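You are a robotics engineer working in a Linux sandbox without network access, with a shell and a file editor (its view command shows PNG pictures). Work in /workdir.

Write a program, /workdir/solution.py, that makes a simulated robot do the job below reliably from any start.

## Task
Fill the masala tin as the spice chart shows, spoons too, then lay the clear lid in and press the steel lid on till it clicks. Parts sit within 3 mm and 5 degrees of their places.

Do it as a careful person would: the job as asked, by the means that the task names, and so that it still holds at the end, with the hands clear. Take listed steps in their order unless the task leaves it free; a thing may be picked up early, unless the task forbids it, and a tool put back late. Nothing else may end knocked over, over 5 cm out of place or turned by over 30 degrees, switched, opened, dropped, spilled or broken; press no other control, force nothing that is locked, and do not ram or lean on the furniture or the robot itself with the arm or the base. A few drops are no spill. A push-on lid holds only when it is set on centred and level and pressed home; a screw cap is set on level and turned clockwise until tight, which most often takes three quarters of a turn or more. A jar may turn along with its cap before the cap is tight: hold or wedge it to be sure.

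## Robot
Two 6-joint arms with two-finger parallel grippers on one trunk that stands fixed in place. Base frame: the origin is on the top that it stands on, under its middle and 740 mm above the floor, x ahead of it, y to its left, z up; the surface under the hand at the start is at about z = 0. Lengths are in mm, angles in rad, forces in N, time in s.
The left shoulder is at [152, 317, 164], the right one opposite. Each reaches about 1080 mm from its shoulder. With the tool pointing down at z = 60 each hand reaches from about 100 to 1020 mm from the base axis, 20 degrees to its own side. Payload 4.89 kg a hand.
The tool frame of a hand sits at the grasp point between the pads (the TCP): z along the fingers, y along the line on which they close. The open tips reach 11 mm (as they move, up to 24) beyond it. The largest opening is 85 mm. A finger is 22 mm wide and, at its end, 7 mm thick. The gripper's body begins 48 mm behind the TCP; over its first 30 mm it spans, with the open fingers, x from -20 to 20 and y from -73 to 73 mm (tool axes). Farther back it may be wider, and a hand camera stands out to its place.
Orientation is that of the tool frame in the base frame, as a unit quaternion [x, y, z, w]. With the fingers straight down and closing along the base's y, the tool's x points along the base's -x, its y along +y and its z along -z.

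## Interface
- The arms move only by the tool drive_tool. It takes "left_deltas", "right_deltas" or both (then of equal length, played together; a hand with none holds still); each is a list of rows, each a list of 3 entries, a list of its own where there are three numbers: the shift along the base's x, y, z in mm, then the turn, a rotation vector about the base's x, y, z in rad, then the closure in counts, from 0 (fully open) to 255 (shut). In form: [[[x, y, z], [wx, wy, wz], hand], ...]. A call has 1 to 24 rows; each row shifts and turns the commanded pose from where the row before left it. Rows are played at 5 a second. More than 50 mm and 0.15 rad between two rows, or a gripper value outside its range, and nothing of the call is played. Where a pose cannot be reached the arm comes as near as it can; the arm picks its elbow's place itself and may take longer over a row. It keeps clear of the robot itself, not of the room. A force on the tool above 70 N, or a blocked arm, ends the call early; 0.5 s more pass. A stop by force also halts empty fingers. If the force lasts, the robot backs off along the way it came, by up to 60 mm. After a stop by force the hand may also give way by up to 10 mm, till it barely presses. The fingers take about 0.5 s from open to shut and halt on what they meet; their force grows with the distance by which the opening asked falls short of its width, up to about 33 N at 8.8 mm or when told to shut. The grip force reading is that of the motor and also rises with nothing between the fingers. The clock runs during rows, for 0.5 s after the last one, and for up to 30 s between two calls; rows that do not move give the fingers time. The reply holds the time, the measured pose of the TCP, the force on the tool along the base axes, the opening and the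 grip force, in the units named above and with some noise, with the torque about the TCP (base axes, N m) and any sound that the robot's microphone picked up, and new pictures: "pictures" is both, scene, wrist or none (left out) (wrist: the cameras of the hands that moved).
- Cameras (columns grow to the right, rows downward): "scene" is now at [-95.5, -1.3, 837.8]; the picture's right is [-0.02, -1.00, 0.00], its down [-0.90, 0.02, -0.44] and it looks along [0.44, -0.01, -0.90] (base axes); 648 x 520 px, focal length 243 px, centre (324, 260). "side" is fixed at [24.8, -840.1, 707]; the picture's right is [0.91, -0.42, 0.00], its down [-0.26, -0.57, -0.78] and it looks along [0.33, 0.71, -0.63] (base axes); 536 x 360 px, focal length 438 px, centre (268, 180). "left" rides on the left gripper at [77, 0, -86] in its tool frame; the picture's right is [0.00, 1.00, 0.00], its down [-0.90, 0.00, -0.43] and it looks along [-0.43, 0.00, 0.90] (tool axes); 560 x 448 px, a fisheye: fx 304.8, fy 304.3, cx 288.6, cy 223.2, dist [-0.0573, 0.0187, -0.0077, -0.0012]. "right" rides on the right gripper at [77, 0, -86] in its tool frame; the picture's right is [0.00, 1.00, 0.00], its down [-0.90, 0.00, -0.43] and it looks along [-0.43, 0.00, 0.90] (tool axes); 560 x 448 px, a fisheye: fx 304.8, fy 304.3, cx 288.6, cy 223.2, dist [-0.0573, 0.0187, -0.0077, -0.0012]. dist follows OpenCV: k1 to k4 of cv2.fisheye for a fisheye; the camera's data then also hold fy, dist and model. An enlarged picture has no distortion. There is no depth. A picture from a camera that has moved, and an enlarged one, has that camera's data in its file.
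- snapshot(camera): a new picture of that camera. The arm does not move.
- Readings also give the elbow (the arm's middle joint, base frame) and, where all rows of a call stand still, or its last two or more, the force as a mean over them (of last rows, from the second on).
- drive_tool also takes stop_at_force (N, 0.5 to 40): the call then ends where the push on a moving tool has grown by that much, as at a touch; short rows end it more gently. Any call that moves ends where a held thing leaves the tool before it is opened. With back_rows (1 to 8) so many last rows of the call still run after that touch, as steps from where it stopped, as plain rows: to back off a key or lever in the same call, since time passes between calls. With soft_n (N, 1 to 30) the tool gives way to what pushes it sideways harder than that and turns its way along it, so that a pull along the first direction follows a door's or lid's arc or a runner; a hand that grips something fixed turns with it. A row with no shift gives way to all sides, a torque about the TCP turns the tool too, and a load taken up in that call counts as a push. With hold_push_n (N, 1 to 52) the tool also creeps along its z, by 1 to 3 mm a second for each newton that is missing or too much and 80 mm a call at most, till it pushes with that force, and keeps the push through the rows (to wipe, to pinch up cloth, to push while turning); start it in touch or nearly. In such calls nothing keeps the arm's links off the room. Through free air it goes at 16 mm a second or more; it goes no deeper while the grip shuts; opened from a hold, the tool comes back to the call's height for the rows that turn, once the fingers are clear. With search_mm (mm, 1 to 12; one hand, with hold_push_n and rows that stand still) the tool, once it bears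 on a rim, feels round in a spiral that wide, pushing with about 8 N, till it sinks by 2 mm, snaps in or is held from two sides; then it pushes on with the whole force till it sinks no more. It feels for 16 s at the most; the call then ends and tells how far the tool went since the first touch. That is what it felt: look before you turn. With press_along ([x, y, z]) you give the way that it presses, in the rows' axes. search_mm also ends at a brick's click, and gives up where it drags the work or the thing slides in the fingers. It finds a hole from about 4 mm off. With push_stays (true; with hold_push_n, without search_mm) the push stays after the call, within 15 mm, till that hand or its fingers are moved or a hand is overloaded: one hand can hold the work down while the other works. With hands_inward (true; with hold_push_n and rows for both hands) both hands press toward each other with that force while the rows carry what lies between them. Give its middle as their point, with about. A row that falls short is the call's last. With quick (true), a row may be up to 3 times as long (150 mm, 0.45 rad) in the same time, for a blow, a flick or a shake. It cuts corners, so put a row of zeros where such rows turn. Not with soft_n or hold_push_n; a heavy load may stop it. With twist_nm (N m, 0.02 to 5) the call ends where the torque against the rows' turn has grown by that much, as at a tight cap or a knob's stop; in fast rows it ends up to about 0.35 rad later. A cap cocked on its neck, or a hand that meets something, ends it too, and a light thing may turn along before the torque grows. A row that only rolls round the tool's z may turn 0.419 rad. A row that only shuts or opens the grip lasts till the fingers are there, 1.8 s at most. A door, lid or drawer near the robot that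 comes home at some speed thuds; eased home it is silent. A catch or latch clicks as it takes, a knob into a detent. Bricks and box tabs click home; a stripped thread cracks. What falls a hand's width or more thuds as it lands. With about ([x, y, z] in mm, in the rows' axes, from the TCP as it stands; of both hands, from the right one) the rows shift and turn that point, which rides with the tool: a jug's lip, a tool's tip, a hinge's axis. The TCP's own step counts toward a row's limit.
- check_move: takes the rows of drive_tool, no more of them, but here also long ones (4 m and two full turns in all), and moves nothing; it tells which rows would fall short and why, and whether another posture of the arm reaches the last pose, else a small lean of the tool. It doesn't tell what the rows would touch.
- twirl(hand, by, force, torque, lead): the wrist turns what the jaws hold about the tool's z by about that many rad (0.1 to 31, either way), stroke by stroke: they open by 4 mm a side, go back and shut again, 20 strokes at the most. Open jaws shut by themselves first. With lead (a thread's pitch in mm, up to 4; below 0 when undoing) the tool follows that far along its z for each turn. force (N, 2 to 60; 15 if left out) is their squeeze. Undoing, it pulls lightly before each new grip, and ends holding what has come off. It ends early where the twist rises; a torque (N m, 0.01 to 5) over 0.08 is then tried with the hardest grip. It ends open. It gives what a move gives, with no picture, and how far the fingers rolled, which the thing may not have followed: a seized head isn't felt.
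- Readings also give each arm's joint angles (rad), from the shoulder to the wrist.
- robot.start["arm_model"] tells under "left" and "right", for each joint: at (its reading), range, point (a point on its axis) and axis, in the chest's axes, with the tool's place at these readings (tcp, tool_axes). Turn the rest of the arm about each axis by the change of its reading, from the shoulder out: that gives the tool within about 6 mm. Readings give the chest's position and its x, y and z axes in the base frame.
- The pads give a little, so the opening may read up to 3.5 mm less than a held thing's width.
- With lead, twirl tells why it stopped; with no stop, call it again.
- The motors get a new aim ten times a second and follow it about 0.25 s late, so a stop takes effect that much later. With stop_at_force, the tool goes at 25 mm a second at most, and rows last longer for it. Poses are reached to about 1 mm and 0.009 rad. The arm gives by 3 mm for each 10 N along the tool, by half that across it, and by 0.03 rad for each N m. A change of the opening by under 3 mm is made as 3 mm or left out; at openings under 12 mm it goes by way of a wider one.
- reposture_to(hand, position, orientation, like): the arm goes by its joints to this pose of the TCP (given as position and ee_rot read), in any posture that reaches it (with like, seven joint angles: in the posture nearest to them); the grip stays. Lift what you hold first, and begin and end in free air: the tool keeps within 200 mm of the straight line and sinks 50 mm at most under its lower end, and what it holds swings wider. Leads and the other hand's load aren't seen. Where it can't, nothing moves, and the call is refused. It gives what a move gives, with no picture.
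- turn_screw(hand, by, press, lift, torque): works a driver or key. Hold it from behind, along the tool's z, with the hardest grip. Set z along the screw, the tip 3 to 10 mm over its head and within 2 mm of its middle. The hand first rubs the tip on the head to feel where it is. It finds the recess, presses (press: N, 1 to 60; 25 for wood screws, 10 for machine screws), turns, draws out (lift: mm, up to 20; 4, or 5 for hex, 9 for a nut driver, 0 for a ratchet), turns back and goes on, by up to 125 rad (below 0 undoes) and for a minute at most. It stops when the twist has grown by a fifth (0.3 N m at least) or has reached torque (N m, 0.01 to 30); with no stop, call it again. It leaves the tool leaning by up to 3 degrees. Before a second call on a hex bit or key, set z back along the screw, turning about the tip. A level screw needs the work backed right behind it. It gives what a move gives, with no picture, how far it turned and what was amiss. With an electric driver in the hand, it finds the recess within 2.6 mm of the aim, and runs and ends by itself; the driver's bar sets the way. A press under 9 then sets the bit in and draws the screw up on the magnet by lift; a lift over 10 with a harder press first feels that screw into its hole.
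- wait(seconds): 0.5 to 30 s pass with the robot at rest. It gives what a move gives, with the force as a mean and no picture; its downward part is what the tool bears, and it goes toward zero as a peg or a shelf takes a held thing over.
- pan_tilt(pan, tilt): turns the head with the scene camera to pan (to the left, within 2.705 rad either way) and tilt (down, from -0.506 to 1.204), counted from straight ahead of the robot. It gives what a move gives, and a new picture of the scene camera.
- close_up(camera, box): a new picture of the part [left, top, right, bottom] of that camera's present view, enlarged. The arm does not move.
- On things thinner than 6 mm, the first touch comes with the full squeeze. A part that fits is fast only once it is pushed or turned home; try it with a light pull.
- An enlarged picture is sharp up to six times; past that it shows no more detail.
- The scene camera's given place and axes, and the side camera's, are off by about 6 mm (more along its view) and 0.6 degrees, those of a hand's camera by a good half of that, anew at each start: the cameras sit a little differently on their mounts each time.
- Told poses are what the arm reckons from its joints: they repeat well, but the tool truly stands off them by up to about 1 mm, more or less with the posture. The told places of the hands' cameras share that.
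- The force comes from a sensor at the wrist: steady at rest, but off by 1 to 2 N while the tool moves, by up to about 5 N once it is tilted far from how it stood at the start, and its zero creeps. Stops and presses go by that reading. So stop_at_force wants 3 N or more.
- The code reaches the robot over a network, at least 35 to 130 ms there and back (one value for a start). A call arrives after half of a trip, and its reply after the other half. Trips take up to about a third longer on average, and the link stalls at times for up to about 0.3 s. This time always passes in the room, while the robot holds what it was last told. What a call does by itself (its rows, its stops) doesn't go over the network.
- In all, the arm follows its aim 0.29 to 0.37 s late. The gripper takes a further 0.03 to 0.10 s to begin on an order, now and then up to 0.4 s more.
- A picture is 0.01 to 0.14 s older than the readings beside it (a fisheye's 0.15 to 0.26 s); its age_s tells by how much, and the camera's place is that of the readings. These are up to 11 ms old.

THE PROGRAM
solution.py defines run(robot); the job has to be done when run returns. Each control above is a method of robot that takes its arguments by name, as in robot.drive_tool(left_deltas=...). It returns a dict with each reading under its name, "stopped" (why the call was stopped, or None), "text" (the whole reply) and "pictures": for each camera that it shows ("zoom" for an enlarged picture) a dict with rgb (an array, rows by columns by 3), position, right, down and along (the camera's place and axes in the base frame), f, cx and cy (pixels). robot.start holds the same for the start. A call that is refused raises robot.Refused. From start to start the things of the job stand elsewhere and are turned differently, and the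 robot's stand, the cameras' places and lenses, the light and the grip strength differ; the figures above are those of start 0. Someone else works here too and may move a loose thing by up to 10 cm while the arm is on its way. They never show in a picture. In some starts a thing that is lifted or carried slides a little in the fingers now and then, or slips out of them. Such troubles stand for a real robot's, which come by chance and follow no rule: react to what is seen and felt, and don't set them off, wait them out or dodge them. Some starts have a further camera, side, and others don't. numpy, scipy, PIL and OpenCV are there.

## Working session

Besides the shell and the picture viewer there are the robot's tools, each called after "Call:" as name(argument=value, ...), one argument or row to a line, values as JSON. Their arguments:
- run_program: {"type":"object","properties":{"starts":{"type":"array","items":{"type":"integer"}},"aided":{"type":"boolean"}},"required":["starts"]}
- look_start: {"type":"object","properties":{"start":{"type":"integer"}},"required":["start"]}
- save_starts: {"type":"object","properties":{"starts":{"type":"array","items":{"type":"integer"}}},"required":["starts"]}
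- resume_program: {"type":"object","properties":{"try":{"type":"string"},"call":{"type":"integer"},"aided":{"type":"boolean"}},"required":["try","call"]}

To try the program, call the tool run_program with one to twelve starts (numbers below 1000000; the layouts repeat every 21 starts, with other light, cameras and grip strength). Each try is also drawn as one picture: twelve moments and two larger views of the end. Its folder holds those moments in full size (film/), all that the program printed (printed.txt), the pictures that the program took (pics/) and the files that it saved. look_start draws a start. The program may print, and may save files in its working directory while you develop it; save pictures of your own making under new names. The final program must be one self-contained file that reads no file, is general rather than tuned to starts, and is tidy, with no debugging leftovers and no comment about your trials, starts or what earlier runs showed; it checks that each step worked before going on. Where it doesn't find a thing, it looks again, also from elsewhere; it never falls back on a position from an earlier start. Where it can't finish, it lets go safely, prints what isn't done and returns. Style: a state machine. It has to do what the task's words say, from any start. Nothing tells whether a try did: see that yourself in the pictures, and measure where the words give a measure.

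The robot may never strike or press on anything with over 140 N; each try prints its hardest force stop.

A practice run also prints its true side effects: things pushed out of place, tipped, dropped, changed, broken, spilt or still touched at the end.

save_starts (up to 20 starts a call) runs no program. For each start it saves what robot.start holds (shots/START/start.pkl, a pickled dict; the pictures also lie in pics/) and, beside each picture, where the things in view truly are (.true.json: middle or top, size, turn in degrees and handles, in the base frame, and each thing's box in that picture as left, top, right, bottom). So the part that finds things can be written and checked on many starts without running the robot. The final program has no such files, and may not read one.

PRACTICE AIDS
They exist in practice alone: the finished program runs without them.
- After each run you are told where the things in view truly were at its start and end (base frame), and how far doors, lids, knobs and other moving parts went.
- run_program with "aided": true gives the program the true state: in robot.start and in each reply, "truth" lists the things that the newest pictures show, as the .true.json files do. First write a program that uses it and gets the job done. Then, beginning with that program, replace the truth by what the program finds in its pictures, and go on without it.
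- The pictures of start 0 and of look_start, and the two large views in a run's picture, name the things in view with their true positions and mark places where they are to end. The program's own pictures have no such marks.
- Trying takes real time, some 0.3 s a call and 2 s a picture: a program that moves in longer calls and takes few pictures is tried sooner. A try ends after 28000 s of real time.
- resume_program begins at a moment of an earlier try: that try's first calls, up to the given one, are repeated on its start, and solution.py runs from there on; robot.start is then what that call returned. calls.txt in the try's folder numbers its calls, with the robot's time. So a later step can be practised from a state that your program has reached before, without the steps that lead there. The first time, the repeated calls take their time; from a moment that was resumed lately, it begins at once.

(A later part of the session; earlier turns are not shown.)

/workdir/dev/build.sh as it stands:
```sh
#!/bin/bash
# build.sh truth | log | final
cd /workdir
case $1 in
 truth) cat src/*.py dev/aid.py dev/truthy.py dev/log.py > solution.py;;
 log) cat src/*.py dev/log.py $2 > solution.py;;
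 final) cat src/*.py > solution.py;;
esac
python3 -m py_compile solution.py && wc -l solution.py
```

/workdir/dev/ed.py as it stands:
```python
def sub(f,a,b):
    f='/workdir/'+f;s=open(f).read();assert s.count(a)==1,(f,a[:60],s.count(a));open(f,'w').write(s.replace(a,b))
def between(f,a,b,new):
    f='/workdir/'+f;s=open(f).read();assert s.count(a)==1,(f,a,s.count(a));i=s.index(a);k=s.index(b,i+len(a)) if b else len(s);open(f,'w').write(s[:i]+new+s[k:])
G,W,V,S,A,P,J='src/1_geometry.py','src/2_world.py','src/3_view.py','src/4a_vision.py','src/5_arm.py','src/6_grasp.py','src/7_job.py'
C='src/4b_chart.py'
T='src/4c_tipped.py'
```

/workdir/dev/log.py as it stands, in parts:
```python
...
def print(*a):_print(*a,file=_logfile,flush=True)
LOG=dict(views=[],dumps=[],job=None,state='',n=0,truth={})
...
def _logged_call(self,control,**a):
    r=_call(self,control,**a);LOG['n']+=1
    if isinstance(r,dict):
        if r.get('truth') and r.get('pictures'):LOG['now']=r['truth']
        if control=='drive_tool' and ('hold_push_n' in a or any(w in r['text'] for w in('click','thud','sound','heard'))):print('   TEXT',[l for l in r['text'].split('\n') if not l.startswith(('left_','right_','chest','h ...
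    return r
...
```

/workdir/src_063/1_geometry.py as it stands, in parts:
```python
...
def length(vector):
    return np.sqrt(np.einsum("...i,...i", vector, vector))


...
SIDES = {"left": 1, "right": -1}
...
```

Call:
run_program(
  starts=[90,91,92,93,94,95,96,97,98,99,100,101],
)

```text
start 90: the program ran to its end; ended at 588 s after 398 calls; force stops 0; side effects: none; picture: runs/063_start90/film.png
truly, at the start (base frame, mm): masala tin middle [331.0, -83.0, 33.0], turned -83.0 degrees; salt cup middle [544.0, -323.0, 20.0], turned 146.0 degrees; turmeric cup middle [173.0, -221.0, 20.0], turned -150.0 degrees; mustard cup middle [513.0, 75.0, 20.0], turned -97.0 degrees; coriander cup middle [499.0, -58.0, 20.0], turned -69.0 degrees; chilli cup middle [283.0, 96.0, 20.0], turned -71.0 degrees; cardamom cup middle [395.0, -272.0, 20.0], turned 29.0 degrees; cumin cup middle [509.0, -178.0, 20.0], turned -173.0 degrees; spice spoon middle [390.0, 257.0, 5.0], turned -92.0 degrees; spice spoon middle [380.0, 67.0, 5.0], turned -85.0 degrees; clear inner lid middle [255.0, 258.0, 9.0], turned -88.0 degrees; masala tin lid middle [369.0, -473.0, 18.0], turned 20.0 degrees; masala tin leaflet middle [650.0, 195.0, 133.0], turned -82.0 degrees; spice chart middle [721.0, -186.0, 133.0], turned -81.0 degrees
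truly, at the end (base frame, mm): masala tin middle [332.0, -83.0, 33.0], turned -83.0 degrees; salt cup middle [332.0, -83.0, 24.0], turned 114.0 degrees; turmeric cup middle [273.0, -92.0, 24.0], turned 170.0 degrees; mustard cup middle [310.0, -140.0, 24.0], turned -171.0 degrees; coriander cup middle [369.0, -130.0, 24.0], turned -133.0 degrees; chilli cup middle [392.0, -75.0, 24.0], turned -14.0 degrees; cardamom cup middle [355.0, -27.0, 24.0], turned 71.0 degrees; cumin cup middle [294.0, -35.0, 24.0], turned -73.0 degrees; spice spoon middle [271.0, -91.0, 33.0], turned -82.0 degrees; spice spoon middle [393.0, -74.0, 33.0], turned -81.0 degrees; clear inner lid middle [332.0, -83.0, 53.0], turned -131.0 degrees; masala tin lid middle [332.0, -83.0, 72.0], turned 89.0 degrees
The tin is filled and closed.

start 91: the program ran to its end; ended at 576 s after 408 calls; force stops 0; side effects: none; picture: runs/063_start91/film.png
truly, at the start (base frame, mm): masala tin middle [299.0, 49.0, 33.0], turned -95.0 degrees; salt cup middle [401.0, -116.0, 20.0], turned 27.0 degrees; turmeric cup middle [130.0, -31.0, 20.0], turned -118.0 degrees; mustard cup middle [441.0, 328.0, 20.0], turned 73.0 degrees; coriander cup middle [345.0, 292.0, 20.0], turned 177.0 degrees; chilli cup middle [490.0, 4.0, 20.0], turned -156.0 degrees; cardamom cup middle [203.0, 281.0, 20.0], turned -121.0 degrees; cumin cup middle [442.0, -280.0, 20.0], turned 46.0 degrees; spice spoon middle [446.0, 88.0, 5.0], turned -114.0 degrees; spice spoon middle [428.0, 429.0, 5.0], turned -91.0 degrees; clear inner lid middle [261.0, 479.0, 9.0], turned -119.0 degrees; masala tin lid middle [193.0, -239.0, 18.0], turned 21.0 degrees; spice chart middle [639.0, -151.0, 133.0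], turned -95.0 degrees; masala tin leaflet middle [660.0, 272.0, 133.0], turned -96.0 degrees
truly, at the end (base frame, mm): masala tin middle [301.0, 49.0, 33.0], turned -94.0 degrees; salt cup middle [301.0, 49.0, 24.0], turned 51.0 degrees; turmeric cup middle [240.0, 52.0, 24.0], turned 89.0 degrees; mustard cup middle [268.0, -1.0, 24.0], turned 116.0 degrees; coriander cup middle [328.0, -5.0, 24.0], turned 127.0 degrees; chilli cup middle [361.0, 46.0, 24.0], turned -179.0 degrees; cardamom cup middle [334.0, 99.0, 24.0], turned -99.0 degrees; cumin cup middle [274.0, 103.0, 24.0], turned 148.0 degrees; spice spoon middle [361.0, 47.0, 33.0], turned -94.0 degrees; spice spoon middle [240.0, 53.0, 33.0], turned -94.0 degrees; clear inner lid middle [300.0, 49.0, 53.0], turned 163.0 degrees; masala tin lid middle [301.0, 49.0, 72.0], turned 39.0 degrees
The tin is filled and closed.

start 92: the program ran to its end; ended at 562 s after 402 calls; force stops 0; side effects: none; picture: runs/063_start92/film.png
truly, at the start (base frame, mm): masala tin middle [266.0, 82.0, 33.0], turned -105.0 degrees; salt cup middle [385.0, -144.0, 20.0], turned 12.0 degrees; turmeric cup middle [103.0, 158.0, 20.0], turned -51.0 degrees; mustard cup middle [404.0, 278.0, 20.0], turned -102.0 degrees; coriander cup middle [442.0, 159.0, 20.0], turned 14.0 degrees; chilli cup middle [131.0, 291.0, 20.0], turned -55.0 degrees; cardamom cup middle [442.0, 38.0, 20.0], turned -109.0 degrees; cumin cup middle [293.0, -82.0, 20.0], turned 179.0 degrees; spice spoon middle [433.0, -35.0, 5.0], turned -47.0 degrees; spice spoon middle [510.0, 403.0, 5.0], turned -122.0 degrees; clear inner lid middle [362.0, 490.0, 9.0], turned -61.0 degrees; masala tin lid middle [46.0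, -204.0, 18.0], turned -10.0 degrees; spice chart middle [567.0, -132.0, 133.0], turned -102.0 degrees; masala tin leaflet middle [678.0, 250.0, 133.0], turned -106.0 degrees
truly, at the end (base frame, mm): masala tin middle [268.0, 81.0, 33.0], turned -105.0 degrees; salt cup middle [268.0, 82.0, 24.0], turned 44.0 degrees; turmeric cup middle [209.0, 95.0, 24.0], turned -20.0 degrees; mustard cup middle [226.0, 37.0, 24.0], turned -64.0 degrees; coriander cup middle [285.0, 23.0, 24.0], turned -27.0 degrees; chilli cup middle [327.0, 66.0, 24.0], turned -9.0 degrees; cardamom cup middle [310.0, 124.0, 24.0], turned 159.0 degrees; cumin cup middle [250.0, 139.0, 24.0], turned -144.0 degrees; spice spoon middle [327.0, 66.0, 33.0], turned -103.0 degrees; spice spoon middle [208.0, 95.0, 33.0], turned -104.0 degrees; clear inner lid middle [268.0, 81.0, 53.0], turned -139.0 degrees; masala tin lid middle [268.0, 81.0, 72.0], turned 13.0 degrees
The tin is filled and closed.

start 93: the program ran to its end; ended at 641 s after 457 calls; force stops 0; side effects: none; picture: runs/063_start93/film.png
truly, at the start (base frame, mm): masala tin middle [276.0, 108.0, 33.0], turned -92.0 degrees; salt cup middle [432.0, -108.0, 20.0], turned 103.0 degrees; turmeric cup middle [101.0, 4.0, 20.0], turned 42.0 degrees; mustard cup middle [346.0, 258.0, 20.0], turned -136.0 degrees; coriander cup middle [432.0, 86.0, 20.0], turned -45.0 degrees; chilli cup middle [150.0, 269.0, 20.0], turned -124.0 degrees; cardamom cup middle [255.0, -62.0, 20.0], turned -117.0 degrees; cumin cup middle [420.0, -10.0, 20.0], turned 112.0 degrees; spice spoon middle [427.0, 210.0, 5.0], turned 100.0 degrees; spice spoon middle [434.0, 426.0, 5.0], turned -16.0 degrees; clear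 inner lid middle [254.0, 419.0, 9.0], turned 93.0 degrees; masala tin lid middle [154.0, -241.0, 18.0], turned 94.0 degrees; masala tin leaflet middle [642.0, 368.0, 133.0], turned -89.0 degrees; spice chart middle [596.0, -30.0, 133.0], turned -97.0 degrees
truly, at the end (base frame, mm): masala tin middle [277.0, 108.0, 33.0], turned -92.0 degrees; salt cup middle [277.0, 109.0, 24.0], turned 124.0 degrees; turmeric cup middle [217.0, 107.0, 24.0], turned 37.0 degrees; mustard cup middle [247.0, 56.0, 24.0], turned -106.0 degrees; coriander cup middle [308.0, 57.0, 24.0], turned -56.0 degrees; chilli cup middle [338.0, 108.0, 24.0], turned -31.0 degrees; cardamom cup middle [307.0, 161.0, 24.0], turned 91.0 degrees; cumin cup middle [246.0, 160.0, 24.0], turned 75.0 degrees; spice spoon middle [338.0, 109.0, 33.0], turned -90.0 degrees; spice spoon middle [217.0, 108.0, 33.0], turned -90.0 degrees; clear inner lid middle [277.0, 108.0, 53.0], turned 34.0 degrees; masala tin lid middle [277.0, 108.0, 72.0], turned 113.0 degrees; masala tin leaflet middle [642.0, 368.0, 133.0], turned -89.0 degrees
The tin is filled and closed.

start 94: the program ran to its end; ended at 553 s after 341 calls; force stops 0; side effects: none; picture: runs/063_start94/film.png
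truly, at the start (base frame, mm): masala tin middle [294.0, 186.0, 33.0], turned -94.0 degrees; salt cup middle [451.0, -55.0, 20.0], turned -132.0 degrees; turmeric cup middle [211.0, 24.0, 20.0], turned -84.0 degrees; mustard cup middle [30.0, 263.0, 20.0], turned -58.0 degrees; coriander cup middle [132.0, 142.0, 20.0], turned -78.0 degrees; chilli cup middle [375.0, 339.0, 20.0], turned -152.0 degrees; cardamom cup middle [475.0, 235.0, 20.0], turned -153.0 degrees; cumin cup middle [325.0, 13.0, 20.0], turned 77.0 degrees; spice spoon middle [153.0, 323.0, 5.0], turned -175.0 degrees; spice spoon middle [457.0, 431.0, 5.0], turned -117.0 degrees; clear inner lid middle [297.0, 555.0, 9.0], turned 82.0 degrees; masala tin lid middle [180.0, -216.0, 18.0], turned -155.0 degrees; masala tin leaflet middle [655.0, 418.0, 133.0], turned -92.0 degrees; spice chart middle [619.0, -42.0, 133.0], turned -93.0 degrees
truly, at the end (base frame, mm): masala tin middle [254.0, 228.0, 33.0], turned -94.0 degrees; salt cup middle [254.0, 228.0, 24.0], turned -108.0 degrees; turmeric cup middle [194.0, 233.0, 24.0], turned -86.0 degrees; mustard cup middle [219.0, 178.0, 24.0], turned -17.0 degrees; coriander cup middle [280.0, 173.0, 24.0], turned -134.0 degrees; chilli cup middle [314.0, 223.0, 24.0], turned -151.0 degrees; cardamom cup middle [288.0, 278.0, 24.0], turned 102.0 degrees; cumin cup middle [227.0, 283.0, 24.0], turned 5.0 degrees; spice spoon middle [153.0, 323.0, 5.0], turned -175.0 degrees; spice spoon middle [457.0, 431.0, 5.0], turned -117.0 degrees; clear inner lid middle [297.0, 555.0, 9.0], turned 82.0 degrees; masala tin lid middle [180.0, -216.0, 18.0], turned -155.0 degrees; masala tin leaflet middle [655.0, 418.0, 133.0], turned -92.0 degrees
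calibrate: the tin did not stay in its place for the calibration
calibrate: the tin did not stay in its place for the calibration
approach: the spoon is out of reach
approach: the spoon is out of reach
approach: the spoon is out of reach
approach: the spoon is out of reach
approach: the spoon is out of reach
approach: the spoon is out of reach
approach: the spoon is out of reach
approach: the spoon is out of reach
approach: the spoon is out of reach
approach: the spoon is out of reach
approach: the spoon is out of reach
approach: the spoon is out of reach
approach: the spoon is out of reach
approach: the spoon is out of reach
approach: the spoon is out of reach
approach: the spoon is out of reach
approach: the spoon is out of reach
approach: the spoon is out of reach
approach: the spoon is out of reach
approach: the spoon is out of reach
approach: the spoon is out of reach
approach: the spoon is out of reach
approach: the spoon is out of reach
Not done: place the chilli spoon, place the turmeric spoon, place the clear lid, place the steel lid, press the steel lid on

start 95: the program ran to its end; ended at 603 s after 427 calls; force stops 1, the hardest at 181 N; side effects: none; picture: runs/063_start95/film.png
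truly, at the start (base frame, mm): masala tin middle [207.0, 93.0, 33.0], turned -125.0 degrees; salt cup middle [72.0, -249.0, 20.0], turned 15.0 degrees; turmeric cup middle [-17.0, 147.0, 20.0], turned -14.0 degrees; mustard cup middle [547.0, 282.0, 20.0], turned -37.0 degrees; coriander cup middle [462.0, 132.0, 20.0], turned -126.0 degrees; chilli cup middle [351.0, 202.0, 20.0], turned 130.0 degrees; cardamom cup middle [174.0, -133.0, 20.0], turned -160.0 degrees; cumin cup middle [378.0, 82.0, 20.0], turned -129.0 degrees; spice spoon middle [44.0, 223.0, 5.0], turned -168.0 degrees; spice spoon middle [474.0, 353.0, 5.0], turned 161.0 degrees; clear inner lid middle [252.0, 396.0, 9.0], turned -43.0 degrees; masala tin lid middle [-94.0, -188.0, 18.0], turned -131.0 degrees; masala tin leaflet middle [659.0, 90.0, 133.0], turned -124.0 degrees; spice chart middle [400.0, -255.0, 133.0], turned -118.0 degrees
truly, at the end (base frame, mm): masala tin middle [209.0, 93.0, 33.0], turned -125.0 degrees; salt cup middle [209.0, 93.0, 24.0], turned -43.0 degrees; turmeric cup middle [157.0, 124.0, 24.0], turned 15.0 degrees; mustard cup middle [156.0, 64.0, 24.0], turned 180.0 degrees; coriander cup middle [207.0, 32.0, 24.0], turned -180.0 degrees; chilli cup middle [261.0, 61.0, 24.0], turned 129.0 degrees; cardamom cup middle [262.0, 123.0, 24.0], turned 12.0 degrees; cumin cup middle [211.0, 153.0, 24.0], turned -25.0 degrees; spice spoon middle [261.0, 61.0, 33.0], turned -121.0 degrees; spice spoon middle [158.0, 125.0, 33.0], turned -121.0 degrees; clear inner lid middle [208.0, 93.0, 53.0], turned -103.0 degrees; masala tin lid middle [209.0, 93.0, 72.0], turned -167.0 degrees; spice chart middle [400.0, -255.0, 133.0], turned -118.0 degrees
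The tin is filled and closed.

start 96: the program ran to its end; ended at 863 s after 614 calls; force stops 0; side effects: none; picture: runs/063_start96/film.png
truly, at the start (base frame, mm): masala tin middle [264.0, 148.0, 33.0], turned -87.0 degrees; salt cup middle [358.0, -104.0, 20.0], turned 36.0 degrees; turmeric cup middle [125.0, -10.0, 20.0], turned 77.0 degrees; mustard cup middle [261.0, 375.0, 20.0], turned -180.0 degrees; coriander cup middle [85.0, 159.0, 20.0], turned 111.0 degrees; chilli cup middle [58.0, 283.0, 20.0], turned 78.0 degrees; cardamom cup middle [345.0, -7.0, 20.0], turned 107.0 degrees; cumin cup middle [431.0, 9.0, 20.0], turned 81.0 degrees; spice spoon middle [431.0, 253.0, 5.0], turned 22.0 degrees; spice spoon middle [420.0, 182.0, 5.0], turned 34.0 degrees; clear inner lid middle [301.0, 569.0, 9.0], turned 146.0 degrees; masala tin lid middle [162.0, -188.0, 18.0], turned 102.0 degrees; spice chart middle [609.0, 12.0, 133.0], turned -84.0 degrees; masala tin leaflet middle [566.0, 406.0, 133.0], turned -84.0 degrees
truly, at the end (base frame, mm): masala tin middle [264.0, 148.0, 33.0], turned -87.0 degrees; salt cup middle [264.0, 148.0, 24.0], turned 77.0 degrees; turmeric cup middle [205.0, 140.0, 24.0], turned 116.0 degrees; mustard cup middle [240.0, 92.0, 24.0], turned -131.0 degrees; coriander cup middle [301.0, 99.0, 24.0], turned 149.0 degrees; chilli cup middle [324.0, 155.0, 24.0], turned -11.0 degrees; cardamom cup middle [288.0, 202.0, 24.0], turned -167.0 degrees; cumin cup middle [227.0, 197.0, 24.0], turned 51.0 degrees; spice spoon middle [357.0, -149.0, 5.0], turned -10.0 degrees; spice spoon middle [324.0, 155.0, 33.0], turned -84.0 degrees; clear inner lid middle [301.0, 569.0, 9.0], turned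 146.0 degrees; masala tin lid middle [162.0, -188.0, 18.0], turned 102.0 degrees; masala tin leaflet middle [566.0, 406.0, 133.0], turned -84.0 degrees
put: stopped in row 5 (left hand): the held thing left the tool; the commanded pose is now the measured one
put: stopped in row 7 (left hand): the held thing left the tool; the commanded pose is now the measured one
Not done: place the turmeric spoon, place the clear lid, place the steel lid, press the steel lid on

start 97: the program ran to its end; ended at 552 s after 394 calls; force stops 0; side effects: none; picture: runs/063_start97/film.png
truly, at the start (base frame, mm): masala tin middle [317.0, -99.0, 33.0], turned -70.0 degrees; salt cup middle [134.0, -209.0, 20.0], turned 91.0 degrees; turmeric cup middle [498.0, -136.0, 20.0], turned 74.0 degrees; mustard cup middle [335.0, 93.0, 20.0], turned -73.0 degrees; coriander cup middle [128.0, -112.0, 20.0], turned -62.0 degrees; chilli cup middle [213.0, 57.0, 20.0], turned 106.0 degrees; cardamom cup middle [482.0, -239.0, 20.0], turned 12.0 degrees; cumin cup middle [456.0, 29.0, 20.0], turned 136.0 degrees; spice spoon middle [295.0, 172.0, 5.0], turned -31.0 degrees; spice spoon middle [412.0, 161.0, 5.0], turned 75.0 degrees; clear inner lid middle [59.0, 174.0, 9.0], turned -72.0 degrees; masala tin lid middle [388.0, -482.0, 18.0], turned 169.0 degrees; masala tin leaflet middle [579.0, 290.0, 133.0], turned -79.0 degrees; spice chart middle [687.0, -163.0, 133.0], turned -79.0 degrees
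truly, at the end (base frame, mm): masala tin middle [319.0, -98.0, 33.0], turned -70.0 degrees; salt cup middle [319.0, -99.0, 24.0], turned 107.0 degrees; turmeric cup middle [260.0, -113.0, 24.0], turned 54.0 degrees; mustard cup middle [303.0, -157.0, 24.0], turned -137.0 degrees; coriander cup middle [362.0, -142.0, 24.0], turned -142.0 degrees; chilli cup middle [378.0, -85.0, 24.0], turned -178.0 degrees; cardamom cup middle [337.0, -40.0, 24.0], turned 58.0 degrees; cumin cup middle [278.0, -55.0, 24.0], turned 105.0 degrees; spice spoon middle [259.0, -113.0, 33.0], turned -77.0 degrees; spice spoon middle [379.0, -84.0, 33.0], turned -76.0 degrees; clear inner lid middle [319.0, -99.0, 53.0], turned -89.0 degrees; masala tin lid middle [319.0, -98.0, 72.0], turned -127.0 degrees; masala tin leaflet middle [579.0, 290.0, 133.0], turned -79.0 degrees
The tin is filled and closed.

start 98: the program ran to its end; ended at 589 s after 406 calls; force stops 0; side effects: none; picture: runs/063_start98/film.png
truly, at the start (base frame, mm): masala tin middle [321.0, 69.0, 33.0], turned -106.0 degrees; salt cup middle [108.0, -9.0, 20.0], turned 21.0 degrees; turmeric cup middle [119.0, 88.0, 20.0], turned 9.0 degrees; mustard cup middle [502.0, 284.0, 20.0], turned 155.0 degrees; coriander cup middle [267.0, 245.0, 20.0], turned -119.0 degrees; chilli cup middle [369.0, 252.0, 20.0], turned -98.0 degrees; cardamom cup middle [469.0, -43.0, 20.0], turned -67.0 degrees; cumin cup middle [484.0, 193.0, 20.0], turned 13.0 degrees; spice spoon middle [502.0, 86.0, 5.0], turned -23.0 degrees; spice spoon middle [539.0, 454.0, 5.0], turned 18.0 degrees; clear inner lid middle [366.0, 488.0, 9.0], turned -77.0 degrees; masala tin lid middle [140.0, -224.0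, 18.0], turned -161.0 degrees; spice chart middle [605.0, -174.0, 133.0], turned -101.0 degrees; masala tin leaflet middle [699.0, 258.0, 133.0], turned -107.0 degrees
truly, at the end (base frame, mm): masala tin middle [322.0, 69.0, 33.0], turned -106.0 degrees; salt cup middle [323.0, 70.0, 24.0], turned 34.0 degrees; turmeric cup middle [264.0, 80.0, 24.0], turned 55.0 degrees; mustard cup middle [282.0, 24.0, 24.0], turned 168.0 degrees; coriander cup middle [341.0, 11.0, 24.0], turned -166.0 degrees; chilli cup middle [382.0, 56.0, 24.0], turned -90.0 degrees; cardamom cup middle [363.0, 114.0, 24.0], turned -69.0 degrees; cumin cup middle [304.0, 128.0, 24.0], turned -62.0 degrees; spice spoon middle [382.0, 57.0, 33.0], turned -101.0 degrees; spice spoon middle [263.0, 82.0, 33.0], turned -102.0 degrees; clear inner lid middle [322.0, 69.0, 53.0], turned -152.0 degrees; masala tin lid middle [322.0, 69.0, 72.0], turned -141.0 degrees
The tin is filled and closed.

start 99: the program ran to its end; ended at 583 s after 415 calls; force stops 0; side effects: none; picture: runs/063_start99/film.png
truly, at the start (base frame, mm): masala tin middle [297.0, 133.0, 33.0], turned -92.0 degrees; salt cup middle [275.0, -23.0, 20.0], turned -76.0 degrees; turmeric cup middle [108.0, -35.0, 20.0], turned 40.0 degrees; mustard cup middle [178.0, 329.0, 20.0], turned -165.0 degrees; coriander cup middle [100.0, 215.0, 20.0], turned -78.0 degrees; chilli cup middle [438.0, 476.0, 20.0], turned 176.0 degrees; cardamom cup middle [457.0, 166.0, 20.0], turned -135.0 degrees; cumin cup middle [462.0, 6.0, 20.0], turned -64.0 degrees; spice spoon middle [273.0, 302.0, 5.0], turned 101.0 degrees; spice spoon middle [434.0, 330.0, 5.0], turned 159.0 degrees; clear inner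 lid middle [217.0, 477.0, 9.0], turned -3.0 degrees; masala tin lid middle [274.0, -267.0, 18.0], turned 109.0 degrees; spice chart middle [630.0, -72.0, 133.0], turned -84.0 degrees; masala tin leaflet middle [628.0, 333.0, 133.0], turned -92.0 degrees
truly, at the end (base frame, mm): masala tin middle [297.0, 134.0, 33.0], turned -92.0 degrees; salt cup middle [298.0, 134.0, 24.0], turned -70.0 degrees; turmeric cup middle [236.0, 134.0, 24.0], turned 95.0 degrees; mustard cup middle [267.0, 81.0, 24.0], turned -134.0 degrees; coriander cup middle [329.0, 80.0, 24.0], turned -39.0 degrees; chilli cup middle [358.0, 134.0, 24.0], turned 162.0 degrees; cardamom cup middle [328.0, 186.0, 24.0], turned -78.0 degrees; cumin cup middle [266.0, 186.0, 24.0], turned -107.0 degrees; spice spoon middle [358.0, 135.0, 33.0], turned -90.0 degrees; spice spoon middle [236.0, 133.0, 33.0], turned -92.0 degrees; clear inner lid middle [298.0, 134.0, 53.0], turned -56.0 degrees; masala tin lid middle [297.0, 134.0, 72.0], turned 157.0 degrees; masala tin leaflet middle [628.0, 333.0, 133.0], turned -92.0 degrees
The tin is filled and closed.

start 100: the program ran to its end; ended at 637 s after 442 calls; force stops 0; side effects: none; picture: runs/063_start100/film.png
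truly, at the start (base frame, mm): masala tin middle [191.0, -105.0, 33.0], turned -79.0 degrees; salt cup middle [527.0, -421.0, 20.0], turned 83.0 degrees; turmeric cup middle [356.0, -34.0, 20.0], turned 160.0 degrees; mustard cup middle [372.0, 202.0, 20.0], turned 105.0 degrees; coriander cup middle [457.0, 14.0, 20.0], turned 160.0 degrees; chilli cup middle [101.0, 32.0, 20.0], turned -156.0 degrees; cardamom cup middle [418.0, -148.0, 20.0], turned 90.0 degrees; cumin cup middle [456.0, -288.0, 20.0], turned -32.0 degrees; spice spoon middle [319.0, 50.0, 5.0], turned 120.0 degrees; spice spoon middle [341.0, 124.0, 5.0], turned -161.0 degrees; clear inner lid middle [111.0, 218.0, 9.0], turned 97.0 degrees; masala tin lid middle [304.0, -522.0, 18.0], turned 61.0 degrees; masala tin leaflet middle [610.0, 154.0, 133.0], turned -75.0 degrees; spice chart middle [657.0, -250.0, 133.0], turned -82.0 degrees
truly, at the end (base frame, mm): masala tin middle [193.0, -105.0, 33.0], turned -78.0 degrees; salt cup middle [194.0, -106.0, 24.0], turned 145.0 degrees; turmeric cup middle [134.0, -118.0, 24.0], turned 119.0 degrees; mustard cup middle [174.0, -162.0, 24.0], turned 119.0 degrees; coriander cup middle [233.0, -152.0, 24.0], turned 93.0 degrees; chilli cup middle [253.0, -94.0, 24.0], turned -118.0 degrees; cardamom cup middle [213.0, -50.0, 24.0], turned 118.0 degrees; cumin cup middle [153.0, -60.0, 24.0], turned 79.0 degrees; spice spoon middle [253.0, -94.0, 33.0], turned -79.0 degrees; spice spoon middle [133.0, -117.0, 33.0], turned -79.0 degrees; clear inner lid middle [193.0, -106.0, 53.0], turned 76.0 degrees; masala tin lid middle [193.0, -105.0, 72.0], turned 161.0 degrees
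grasp: stopped in row 4 (right hand): the held thing left the tool; the commanded pose is now the measured one
recover: stopped in row 3 (right hand): the held thing left the tool; the commanded pose is now the measured one
The tin is filled and closed.

start 101: the program ran to its end; ended at 558 s after 387 calls; force stops 0; side effects: none; picture: runs/063_start101/film.png
truly, at the start (base frame, mm): masala tin middle [329.0, 96.0, 33.0], turned -94.0 degrees; salt cup middle [374.0, -198.0, 20.0], turned 79.0 degrees; turmeric cup middle [92.0, -34.0, 20.0], turned 4.0 degrees; mustard cup middle [504.0, 351.0, 20.0], turned 66.0 degrees; coriander cup middle [183.0, 200.0, 20.0], turned 169.0 degrees; chilli cup middle [316.0, 248.0, 20.0], turned -162.0 degrees; cardamom cup middle [465.0, -76.0, 20.0], turned 60.0 degrees; cumin cup middle [411.0, 245.0, 20.0], turned 155.0 degrees; spice spoon middle [303.0, 333.0, 5.0], turned -30.0 degrees; spice spoon middle [373.0, 367.0, 5.0], turned 19.0 degrees; clear inner lid middle [324.0, 539.0, 9.0], turned 96.0 degrees; masala tin lid middle [153.0, -253.0, 18.0], turned -174.0 degrees; spice chart middle [645.0, -41.0, 133.0], turned -97.0 degrees; masala tin leaflet middle [663.0, 359.0, 133.0], turned -94.0 degrees
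truly, at the end (base frame, mm): masala tin middle [330.0, 96.0, 33.0], turned -94.0 degrees; salt cup middle [330.0, 96.0, 24.0], turned 114.0 degrees; turmeric cup middle [270.0, 99.0, 24.0], turned -74.0 degrees; mustard cup middle [297.0, 46.0, 24.0], turned 104.0 degrees; coriander cup middle [357.0, 41.0, 24.0], turned 150.0 degrees; chilli cup middle [391.0, 92.0, 24.0], turned -97.0 degrees; cardamom cup middle [364.0, 146.0, 24.0], turned 72.0 degrees; cumin cup middle [304.0, 150.0, 24.0], turned 66.0 degrees; spice spoon middle [391.0, 92.0, 33.0], turned -93.0 degrees; spice spoon middle [269.0, 100.0, 33.0], turned -94.0 degrees; clear inner lid middle [330.0, 95.0, 53.0], turned 13.0 degrees; masala tin lid middle [330.0, 96.0, 72.0], turned -159.0 degrees; masala tin leaflet middle [663.0, 359.0, 133.0], turned -94.0 degrees
The tin is filled and closed.
```

```bash
cd /workdir/runs/063_start95 && ls . film; ls pics | wc -l; cat printed.txt; head -5 calls.txt | cut -c1-300; grep -n -i -E "stop|N\b" calls.txt | cut -c1-260 | head -60
```

```text
.:
calls.txt
film
film.png
pics
printed.txt
solution.py

film:
00_0s.png
01_19s.png
02_41s.png
03_79s.png
04_104s.png
05_146s.png
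06_183s.png
07_259s.png
08_329s.png
09_459s.png
10_538s.png
11_603s.png
192
The tin is filled and closed.
1 1.2 s pan_tilt
2 2.1 s drive_tool
3 3.4 s drive_tool
4 3.4 s check_move
5 4.4 s drive_tool
```

View /workdir/runs/063_start95/film.png

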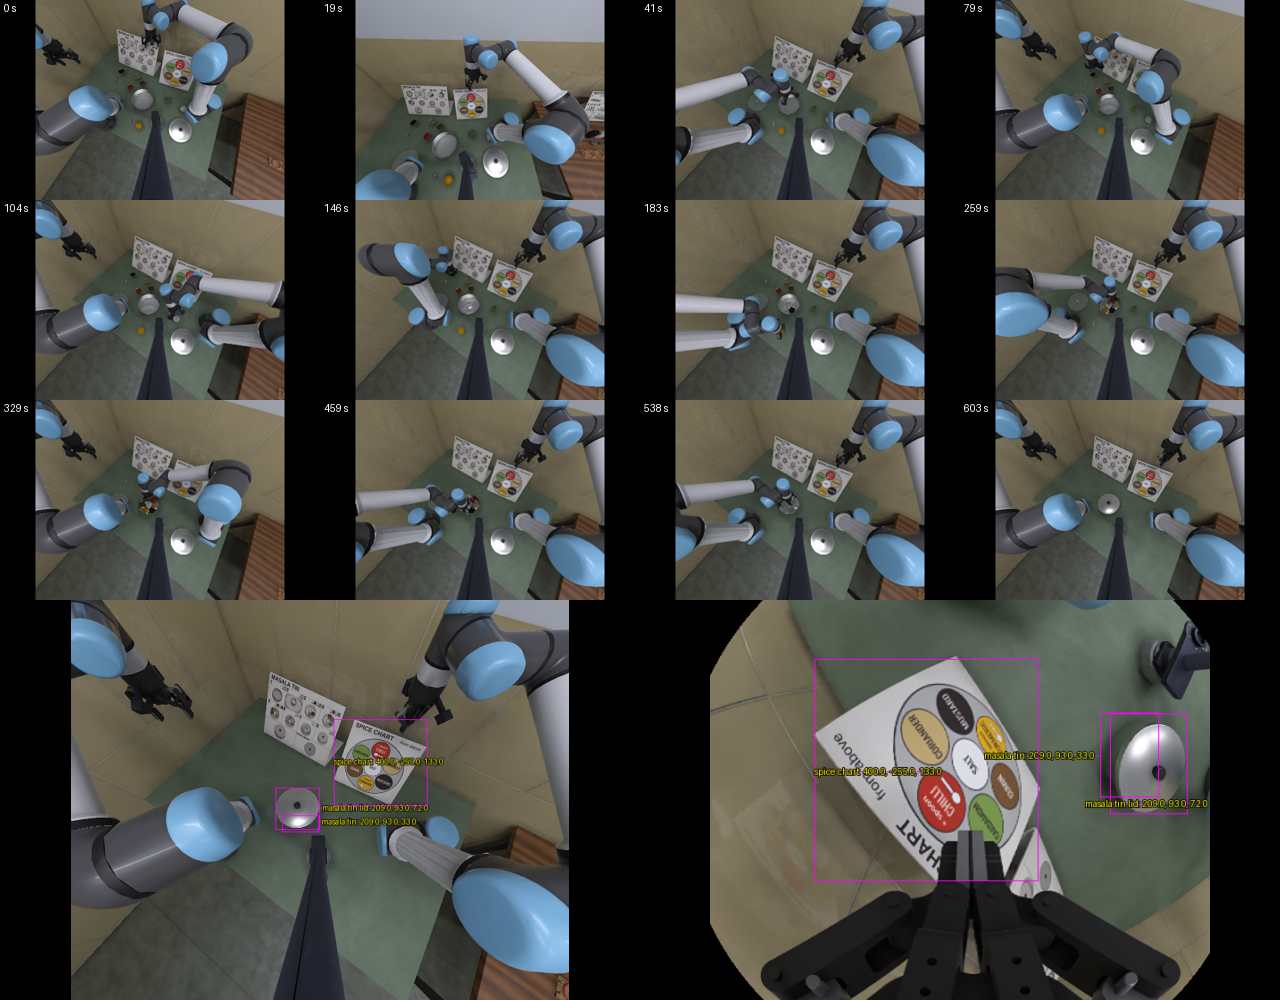

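```bash
cd /workdir && tail -48 runs/063_start95/calls.txt | tr '\n' ';'; echo; tail -14 runs/063_start97/calls.txt | tr '\n' ';'; echo; tail -14 runs/063_start98/calls.txt | tr '\n' ';'; ls runs/063_start95/pics | tail -20 | tr '\n' ' '; cd dev; python3 - <<'E'
from ed import *
sub('dev/log.py',"""        if r.get('truth') and r.get('pictures')""","""        F=max(length(np.array(r.get(h+'_force',[0,0,0]),float)) for h in SIDES)
        if F>25 or r.get('stopped') and 'as much as was asked' not in r['stopped']:print('   STOP call',LOG['n'],LOG['state'],'F %.0f'%F,r.get('stopped'),{k:x for k,x in a.items() if 'deltas' not in k})
        if r.get('truth') and r.get('pictures')""")
E
./build.sh log
```

```text
380 541.9 s check_move;381 545.1 s drive_tool;382 545.2 s check_move;383 545.3 s check_move;384 548.5 s drive_tool;385 549.6 s drive_tool;386 549.6 s snapshot;387 550.1 s check_move;388 550.2 s check_move;389 550.3 s check_move;390 551.4 s drive_tool;391 555.2 s drive_tool;392 555.2 s snapshot;393 557.6 s drive_tool;394 557.7 s snapshot;395 558.8 s drive_tool;396 560.0 s drive_tool;397 561.5 s drive_tool;398 561.5 s snapshot;399 562.6 s check_move;400 568.1 s drive_tool;401 570.1 s drive_tool;402 570.1 s snapshot;403 570.3 s check_move;404 572.1 s drive_tool;405 572.2 s snapshot;406 573.3 s drive_tool;407 575.2 s drive_tool;408 576.6 s drive_tool;409 578.1 s drive_tool;410 578.2 s check_move;411 579.2 s drive_tool;412 580.4 s drive_tool;413 580.5 s snapshot;414 580.6 s check_move;415 583.7 s drive_tool;416 583.7 s snapshot;417 583.9 s check_move;418 589.0 s drive_tool;419 589.0 s snapshot;420 590.4 s drive_tool;421 590.4 s check_move;422 591.5 s drive_tool;423 593.8 s drive_tool;424 598.1 s drive_tool;425 599.1 s drive_tool;426 599.2 s check_move;427 603.0 s drive_tool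;
381 533.7 s drive_tool;382 535.2 s drive_tool;383 535.3 s check_move;384 536.4 s drive_tool;385 537.7 s drive_tool;386 537.8 s snapshot;387 539.4 s drive_tool;388 539.4 s check_move;389 540.5 s drive_tool;390 543.3 s drive_tool;391 548.0 s drive_tool;392 549.0 s drive_tool;393 549.1 s check_move;394 552.4 s drive_tool;
393 568.9 s drive_tool;394 570.5 s drive_tool;395 570.6 s check_move;396 571.8 s drive_tool;397 573.1 s drive_tool;398 573.2 s snapshot;399 574.9 s drive_tool;400 575.0 s check_move;401 576.1 s drive_tool;402 578.9 s drive_tool;403 583.6 s drive_tool;404 584.8 s drive_tool;405 584.9 s check_move;406 588.8 s drive_tool;423_left.json 423_left.png 430_right.json 430_right.png 436_right.json 436_right.png 438_right.json 438_right.png 442_right.json 442_right.png 447_right.json 447_right.png 450_right.json 450_right.png 458_right.json 458_right.png 461_right.json 461_right.png 464_right.json 464_right.png 2367 solution.py
```

Call:
run_program(
  starts=[94,95,96],
  aided=true,
)

```text
start 94: the program ran to its end; ended at 620 s after 419 calls; force stops 0; side effects: none; picture: runs/064_start94/film.png
truly, at the start (base frame, mm): masala tin middle [294.0, 186.0, 33.0], turned -94.0 degrees; salt cup middle [451.0, -55.0, 20.0], turned -132.0 degrees; turmeric cup middle [211.0, 24.0, 20.0], turned -84.0 degrees; mustard cup middle [30.0, 263.0, 20.0], turned -58.0 degrees; coriander cup middle [132.0, 142.0, 20.0], turned -78.0 degrees; chilli cup middle [375.0, 339.0, 20.0], turned -152.0 degrees; cardamom cup middle [475.0, 235.0, 20.0], turned -153.0 degrees; cumin cup middle [325.0, 13.0, 20.0], turned 77.0 degrees; spice spoon middle [153.0, 323.0, 5.0], turned -175.0 degrees; spice spoon middle [457.0, 431.0, 5.0], turned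 -117.0 degrees; clear inner lid middle [297.0, 555.0, 9.0], turned 82.0 degrees; masala tin lid middle [180.0, -216.0, 18.0], turned -155.0 degrees; masala tin leaflet middle [655.0, 418.0, 133.0], turned -92.0 degrees; spice chart middle [619.0, -42.0, 133.0], turned -93.0 degrees
truly, at the end (base frame, mm): masala tin middle [295.0, 186.0, 33.0], turned -94.0 degrees; salt cup middle [294.0, 186.0, 24.0], turned -137.0 degrees; turmeric cup middle [235.0, 190.0, 24.0], turned -51.0 degrees; mustard cup middle [261.0, 136.0, 24.0], turned -45.0 degrees; coriander cup middle [322.0, 132.0, 24.0], turned -98.0 degrees; chilli cup middle [356.0, 182.0, 24.0], turned -146.0 degrees; cardamom cup middle [329.0, 236.0, 24.0], turned -109.0 degrees; cumin cup middle [268.0, 241.0, 24.0], turned 40.0 degrees; spice spoon middle [357.0, 182.0, 33.0], turned -91.0 degrees; spice spoon middle [235.0, 190.0, 33.0], turned -93.0 degrees; clear inner lid middle [295.0, 186.0, 53.0], turned 1.0 degrees; masala tin lid middle [295.0, 186.0, 72.0], turned -160.0 degrees; masala tin leaflet middle [655.0, 418.0, 133.0], turned -92.0 degrees
JUDGE salt 1.0 ring [0.6 0.5 0.4 0.4 0.8 0.4] yaw -3.9 spoons [(1.6, 3, 33.0), (0.4, 1, 33.0)] lids [(0.0, 53.0), (0.0, 72.0)] tilts []
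closed True troubles [] tries chilli cup:ap1pu1nu1

start 95: the program ran to its end; ended at 800 s after 564 calls; force stops 0; side effects: none; picture: runs/064_start95/film.png
truly, at the start (base frame, mm): masala tin middle [207.0, 93.0, 33.0], turned -125.0 degrees; salt cup middle [72.0, -249.0, 20.0], turned 15.0 degrees; turmeric cup middle [-17.0, 147.0, 20.0], turned -14.0 degrees; mustard cup middle [547.0, 282.0, 20.0], turned -37.0 degrees; coriander cup middle [462.0, 132.0, 20.0], turned -126.0 degrees; chilli cup middle [351.0, 202.0, 20.0], turned 130.0 degrees; cardamom cup middle [174.0, -133.0, 20.0], turned -160.0 degrees; cumin cup middle [378.0, 82.0, 20.0], turned -129.0 degrees; spice spoon middle [44.0, 223.0, 5.0], turned -168.0 degrees; spice spoon middle [474.0, 353.0, 5.0], turned 161.0 degrees; clear inner lid middle [252.0, 396.0, 9.0], turned -43.0 degrees; masala tin lid middle [-94.0, -188.0, 18.0], turned -131.0 degrees; masala tin leaflet middle [659.0, 90.0, 133.0], turned -124.0 degrees; spice chart middle [400.0, -255.0, 133.0], turned -118.0 degrees
truly, at the end (base frame, mm): masala tin middle [207.0, 93.0, 33.0], turned -125.0 degrees; salt cup middle [208.0, 93.0, 24.0], turned 160.0 degrees; turmeric cup middle [156.0, 124.0, 24.0], turned 17.0 degrees; mustard cup middle [154.0, 64.0, 24.0], turned 69.0 degrees; coriander cup middle [205.0, 32.0, 24.0], turned 180.0 degrees; chilli cup middle [258.0, 61.0, 24.0], turned 126.0 degrees; cardamom cup middle [260.0, 120.0, 24.0], turned 16.0 degrees; cumin cup middle [210.0, 153.0, 24.0], turned 155.0 degrees; spice spoon middle [258.0, 61.0, 33.0], turned -122.0 degrees; spice spoon middle [156.0, 124.0, 33.0], turned -122.0 degrees; clear inner lid middle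 [207.0, 93.0, 53.0], turned -97.0 degrees; masala tin lid middle [207.0, 93.0, 72.0], turned -167.0 degrees; spice chart middle [400.0, -255.0, 133.0], turned -118.0 degrees
JUDGE salt 1.0 ring [0.3 0.6 0.8 1.2 0.9 1.4] yaw -32.1 spoons [(0.3, 0, 33.0), (1.2, 0, 33.0)] lids [(0.0, 53.0), (0.0, 72.0)] tilts []
closed True troubles ['stopped in row 23 (left hand): the held thing left the tool; the comma', 'stopped in row 6 (left hand): the held thing left the tool; the comman'] tries salt cup:ap4pu2 mustard cup:ap5pu2nu1 turmeric cup:ap1pu1nu1 cardamom cup:ap1pu1nu1 turmeric spoon:ap1pu1nu1 clear lid:ap4pu2

start 96: the program ran to its end; ended at 548 s after 372 calls; force stops 0; side effects: none; picture: runs/064_start96/film.png
truly, at the start (base frame, mm): masala tin middle [264.0, 148.0, 33.0], turned -87.0 degrees; salt cup middle [358.0, -104.0, 20.0], turned 36.0 degrees; turmeric cup middle [125.0, -10.0, 20.0], turned 77.0 degrees; mustard cup middle [261.0, 375.0, 20.0], turned -180.0 degrees; coriander cup middle [85.0, 159.0, 20.0], turned 111.0 degrees; chilli cup middle [58.0, 283.0, 20.0], turned 78.0 degrees; cardamom cup middle [345.0, -7.0, 20.0], turned 107.0 degrees; cumin cup middle [431.0, 9.0, 20.0], turned 81.0 degrees; spice spoon middle [431.0, 253.0, 5.0], turned 22.0 degrees; spice spoon middle [420.0, 182.0, 5.0], turned 34.0 degrees; clear inner lid middle [301.0, 569.0, 9.0], turned 146.0 degrees; masala tin lid middle [162.0, -188.0, 18.0], turned 102.0 degrees; spice chart middle [609.0, 12.0, 133.0], turned -84.0 degrees; masala tin leaflet middle [566.0, 406.0, 133.0], turned -84.0 degrees
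truly, at the end (base frame, mm): masala tin middle [265.0, 148.0, 33.0], turned -87.0 degrees; salt cup middle [265.0, 148.0, 24.0], turned 73.0 degrees; turmeric cup middle [206.0, 140.0, 24.0], turned 115.0 degrees; mustard cup middle [242.0, 92.0, 24.0], turned -132.0 degrees; coriander cup middle [302.0, 99.0, 24.0], turned 129.0 degrees; chilli cup middle [326.0, 155.0, 24.0], turned 98.0 degrees; cardamom cup middle [289.0, 204.0, 24.0], turned 46.0 degrees; cumin cup middle [229.0, 196.0, 24.0], turned 46.0 degrees; spice spoon middle [206.0, 141.0, 33.0], turned -83.0 degrees; spice spoon middle [326.0, 156.0, 33.0], turned -83.0 degrees; clear inner lid middle [265.0, 148.0, 53.0], turned 56.0 degrees; masala tin lid middle [265.0, 148.0, 72.0], turned 144.0 degrees; masala tin leaflet middle [566.0, 406.0, 133.0], turned -84.0 degrees
JUDGE salt 0.0 ring [1.1 0.9 0.6 1.2 0.6 0.5] yaw 7.1 spoons [(1.1, 0, 33.0), (1.1, 0, 33.0)] lids [(0.0, 53.0), (0.0, 72.0)] tilts []
closed True troubles [] tries
```

```bash
cd /workdir && cat > solution.py <<'E'
def run(robot):
    print('\n'.join(l for l in robot.start['text'].split('\n') if not l.startswith(('left','chest','head'))))
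    print([t for t in robot.pan_tilt(pan=0,tilt=1.15)['truth']+robot.snapshot(camera='right')['truth'] if 'tin' in t['name'] and 'leaf' not in t['name']])
E
```

```text
(no output)
```

Call:
resume_program(
  try="063_start95",
  call=424,
  aided=true,
)

```text
start 95: the program ran to its end; ended at 599 s after 2 calls; force stops 1, the hardest at 181 N; side effects: masala lid is still touched; picture: runs/065_start95/film.png
truly, at the start (base frame, mm): masala tin middle [207.0, 93.0, 33.0], turned -125.0 degrees; salt cup middle [72.0, -249.0, 20.0], turned 15.0 degrees; turmeric cup middle [-17.0, 147.0, 20.0], turned -14.0 degrees; mustard cup middle [547.0, 282.0, 20.0], turned -37.0 degrees; coriander cup middle [462.0, 132.0, 20.0], turned -126.0 degrees; chilli cup middle [351.0, 202.0, 20.0], turned 130.0 degrees; cardamom cup middle [174.0, -133.0, 20.0], turned -160.0 degrees; cumin cup middle [378.0, 82.0, 20.0], turned -129.0 degrees; spice spoon middle [44.0, 223.0, 5.0], turned -168.0 degrees; spice spoon middle [474.0, 353.0, 5.0], turned 161.0 degrees; clear inner lid middle [252.0, 396.0, 9.0], turned -43.0 degrees; masala tin lid middle [-94.0, -188.0, 18.0], turned -131.0 degrees; masala tin leaflet middle [659.0, 90.0, 133.0], turned -124.0 degrees; spice chart middle [400.0, -255.0, 133.0], turned -118.0 degrees
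truly, at the end (base frame, mm): masala tin middle [209.0, 93.0, 33.0], turned -125.0 degrees; salt cup middle [209.0, 93.0, 24.0], turned -43.0 degrees; turmeric cup middle [157.0, 124.0, 24.0], turned 15.0 degrees; mustard cup middle [156.0, 64.0, 24.0], turned 180.0 degrees; coriander cup middle [207.0, 32.0, 24.0], turned -180.0 degrees; chilli cup middle [261.0, 61.0, 24.0], turned 129.0 degrees; cardamom cup middle [262.0, 123.0, 24.0], turned 12.0 degrees; cumin cup middle [211.0, 153.0, 24.0], turned -25.0 degrees; spice spoon middle [158.0, 125.0, 33.0], turned -121.0 degrees; clear inner lid middle [208.0, 93.0, 53.0], turned -103.0 degrees; masala tin lid middle [209.0, 93.0, 72.0], turned -167.0 degrees; spice chart middle [400.0, -255.0, 133.0], turned -118.0 degrees; masala tin leaflet middle [659.0, 90.0, 133.0], turned -124.0 degrees
time_s: 598.1
right_position: [206.9, 91.0, 114.0]
right_ee_rot: [0.923, -0.384, 0.002, 0.0]
right_force: [-0.4, -0.1, -0.4]
right_mean force: [-7.02, -9.42, 44.2]
right_wrist_torque: [-0.04, -0.05, -0.01]
right_grip_width: 0.0
right_gripper_force: 33.2
right_joint angles: [1.038, 0.218, 0.0, 1.957, 2.176, 1.574, -1.318]
right_elbow: [100.9, -336.9, 578.9]
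right joints allow a turn about the tool's z of: [4.363, -1.745]
heard: snap
stops so far: 1, the hardest at 181 N
stopped in row 20 (right hand): the force on the tool passed its limit at 181 N (the readings are from after the stop); the commanded pose is now the measured one
[{'name': 'masala tin', 'centre': [209.0, 93.0, 33.0], 'size': [190.0, 190.0, 66.0], 'yaw': -125.0, 'tilt': 0, 'foot_top_z': [0.0, 66.0]}, {'name': 'masala tin lid', 'centre': [209.0, 93.0, 72.0], 'size': [198.0, 198.0, 36.0], 'yaw': -167.0, 'tilt': 0, 'foot_top_z': [54.0, 90.0]}, {'name': 'masala tin', 'centre': [209.0, 93.0, 33.0], 'size': [190.0, 190.0, 66.0], 'yaw': -125.0, 'tilt': 0, 'foot_top_z': [0.0, 66.0]}, {'name': 'masala tin lid', 'centre': [209.0, 93.0, 72.0], 'size': [198.0, 198.0, 36.0], 'yaw': -167.0, 'tilt': 0, 'foot_top_z': [54.0, 90.0]}]
```

```bash
cd /workdir && cat > solution.py <<'E'
def run(robot):
    def show(r):print(r['time_s'],r['right_position'],r['right_force'],r.get('right_mean force'),r['right_wrist_torque'],[l for l in r['text'].split('\n') if l.startswith(('heard','stop'))])
    def tr():print([(t['centre'],t['tilt'],t['foot_top_z']) for t in robot.snapshot(camera='right')['truth'] if 'tin' in t['name'] and 'leaf' not in t['name']])
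    show(robot.start);tr()
    for k in range(16):
        show(robot.drive_tool(right_deltas=[[[0,0,-1.2],[0,0,0],255]]+[[[0,0,0],[0,0,0],255]]*1))
        if k%3==0:tr()
    tr()
E
grep -h -B3 "heard: snap" runs/061_*/log.txt runs/064_*/log.txt runs/051_*/log.txt | grep -o -E "lower short [0-9.-]*|st:[0-9.]*" | tr '\n' ' '
```

```text
lower short 5.2 st:0.0 lower short 3.5 st:0.0 lower short 1.6 st:0.0 lower short 2.2 st:0.0 lower short 1.6 st:0.0 lower short 4.9 st:0.0 st:0.0 lower short 2.0 st:0.0 lower short 1.4 st:0.0 lower short 1.2 st:0.0 lower short 1.5 st:0.0 st:0.0 st:0.0 st:0.0 lower short 4.7 st:0.0 lower short 2.9 st:0.0 lower short 5.2 st:0.0 lower short 1.6 st:0.0 lower short 1.8 st:0.0 lower short 0.4 st:0.0 lower short 1.0 st:0.0 lower short 1.5 st:0.0 lower short 1.5 st:0.0 lower short 1.2 st:0.0 lower short 3.5 st:0.0 lower short 1.3 st:0.0 
```

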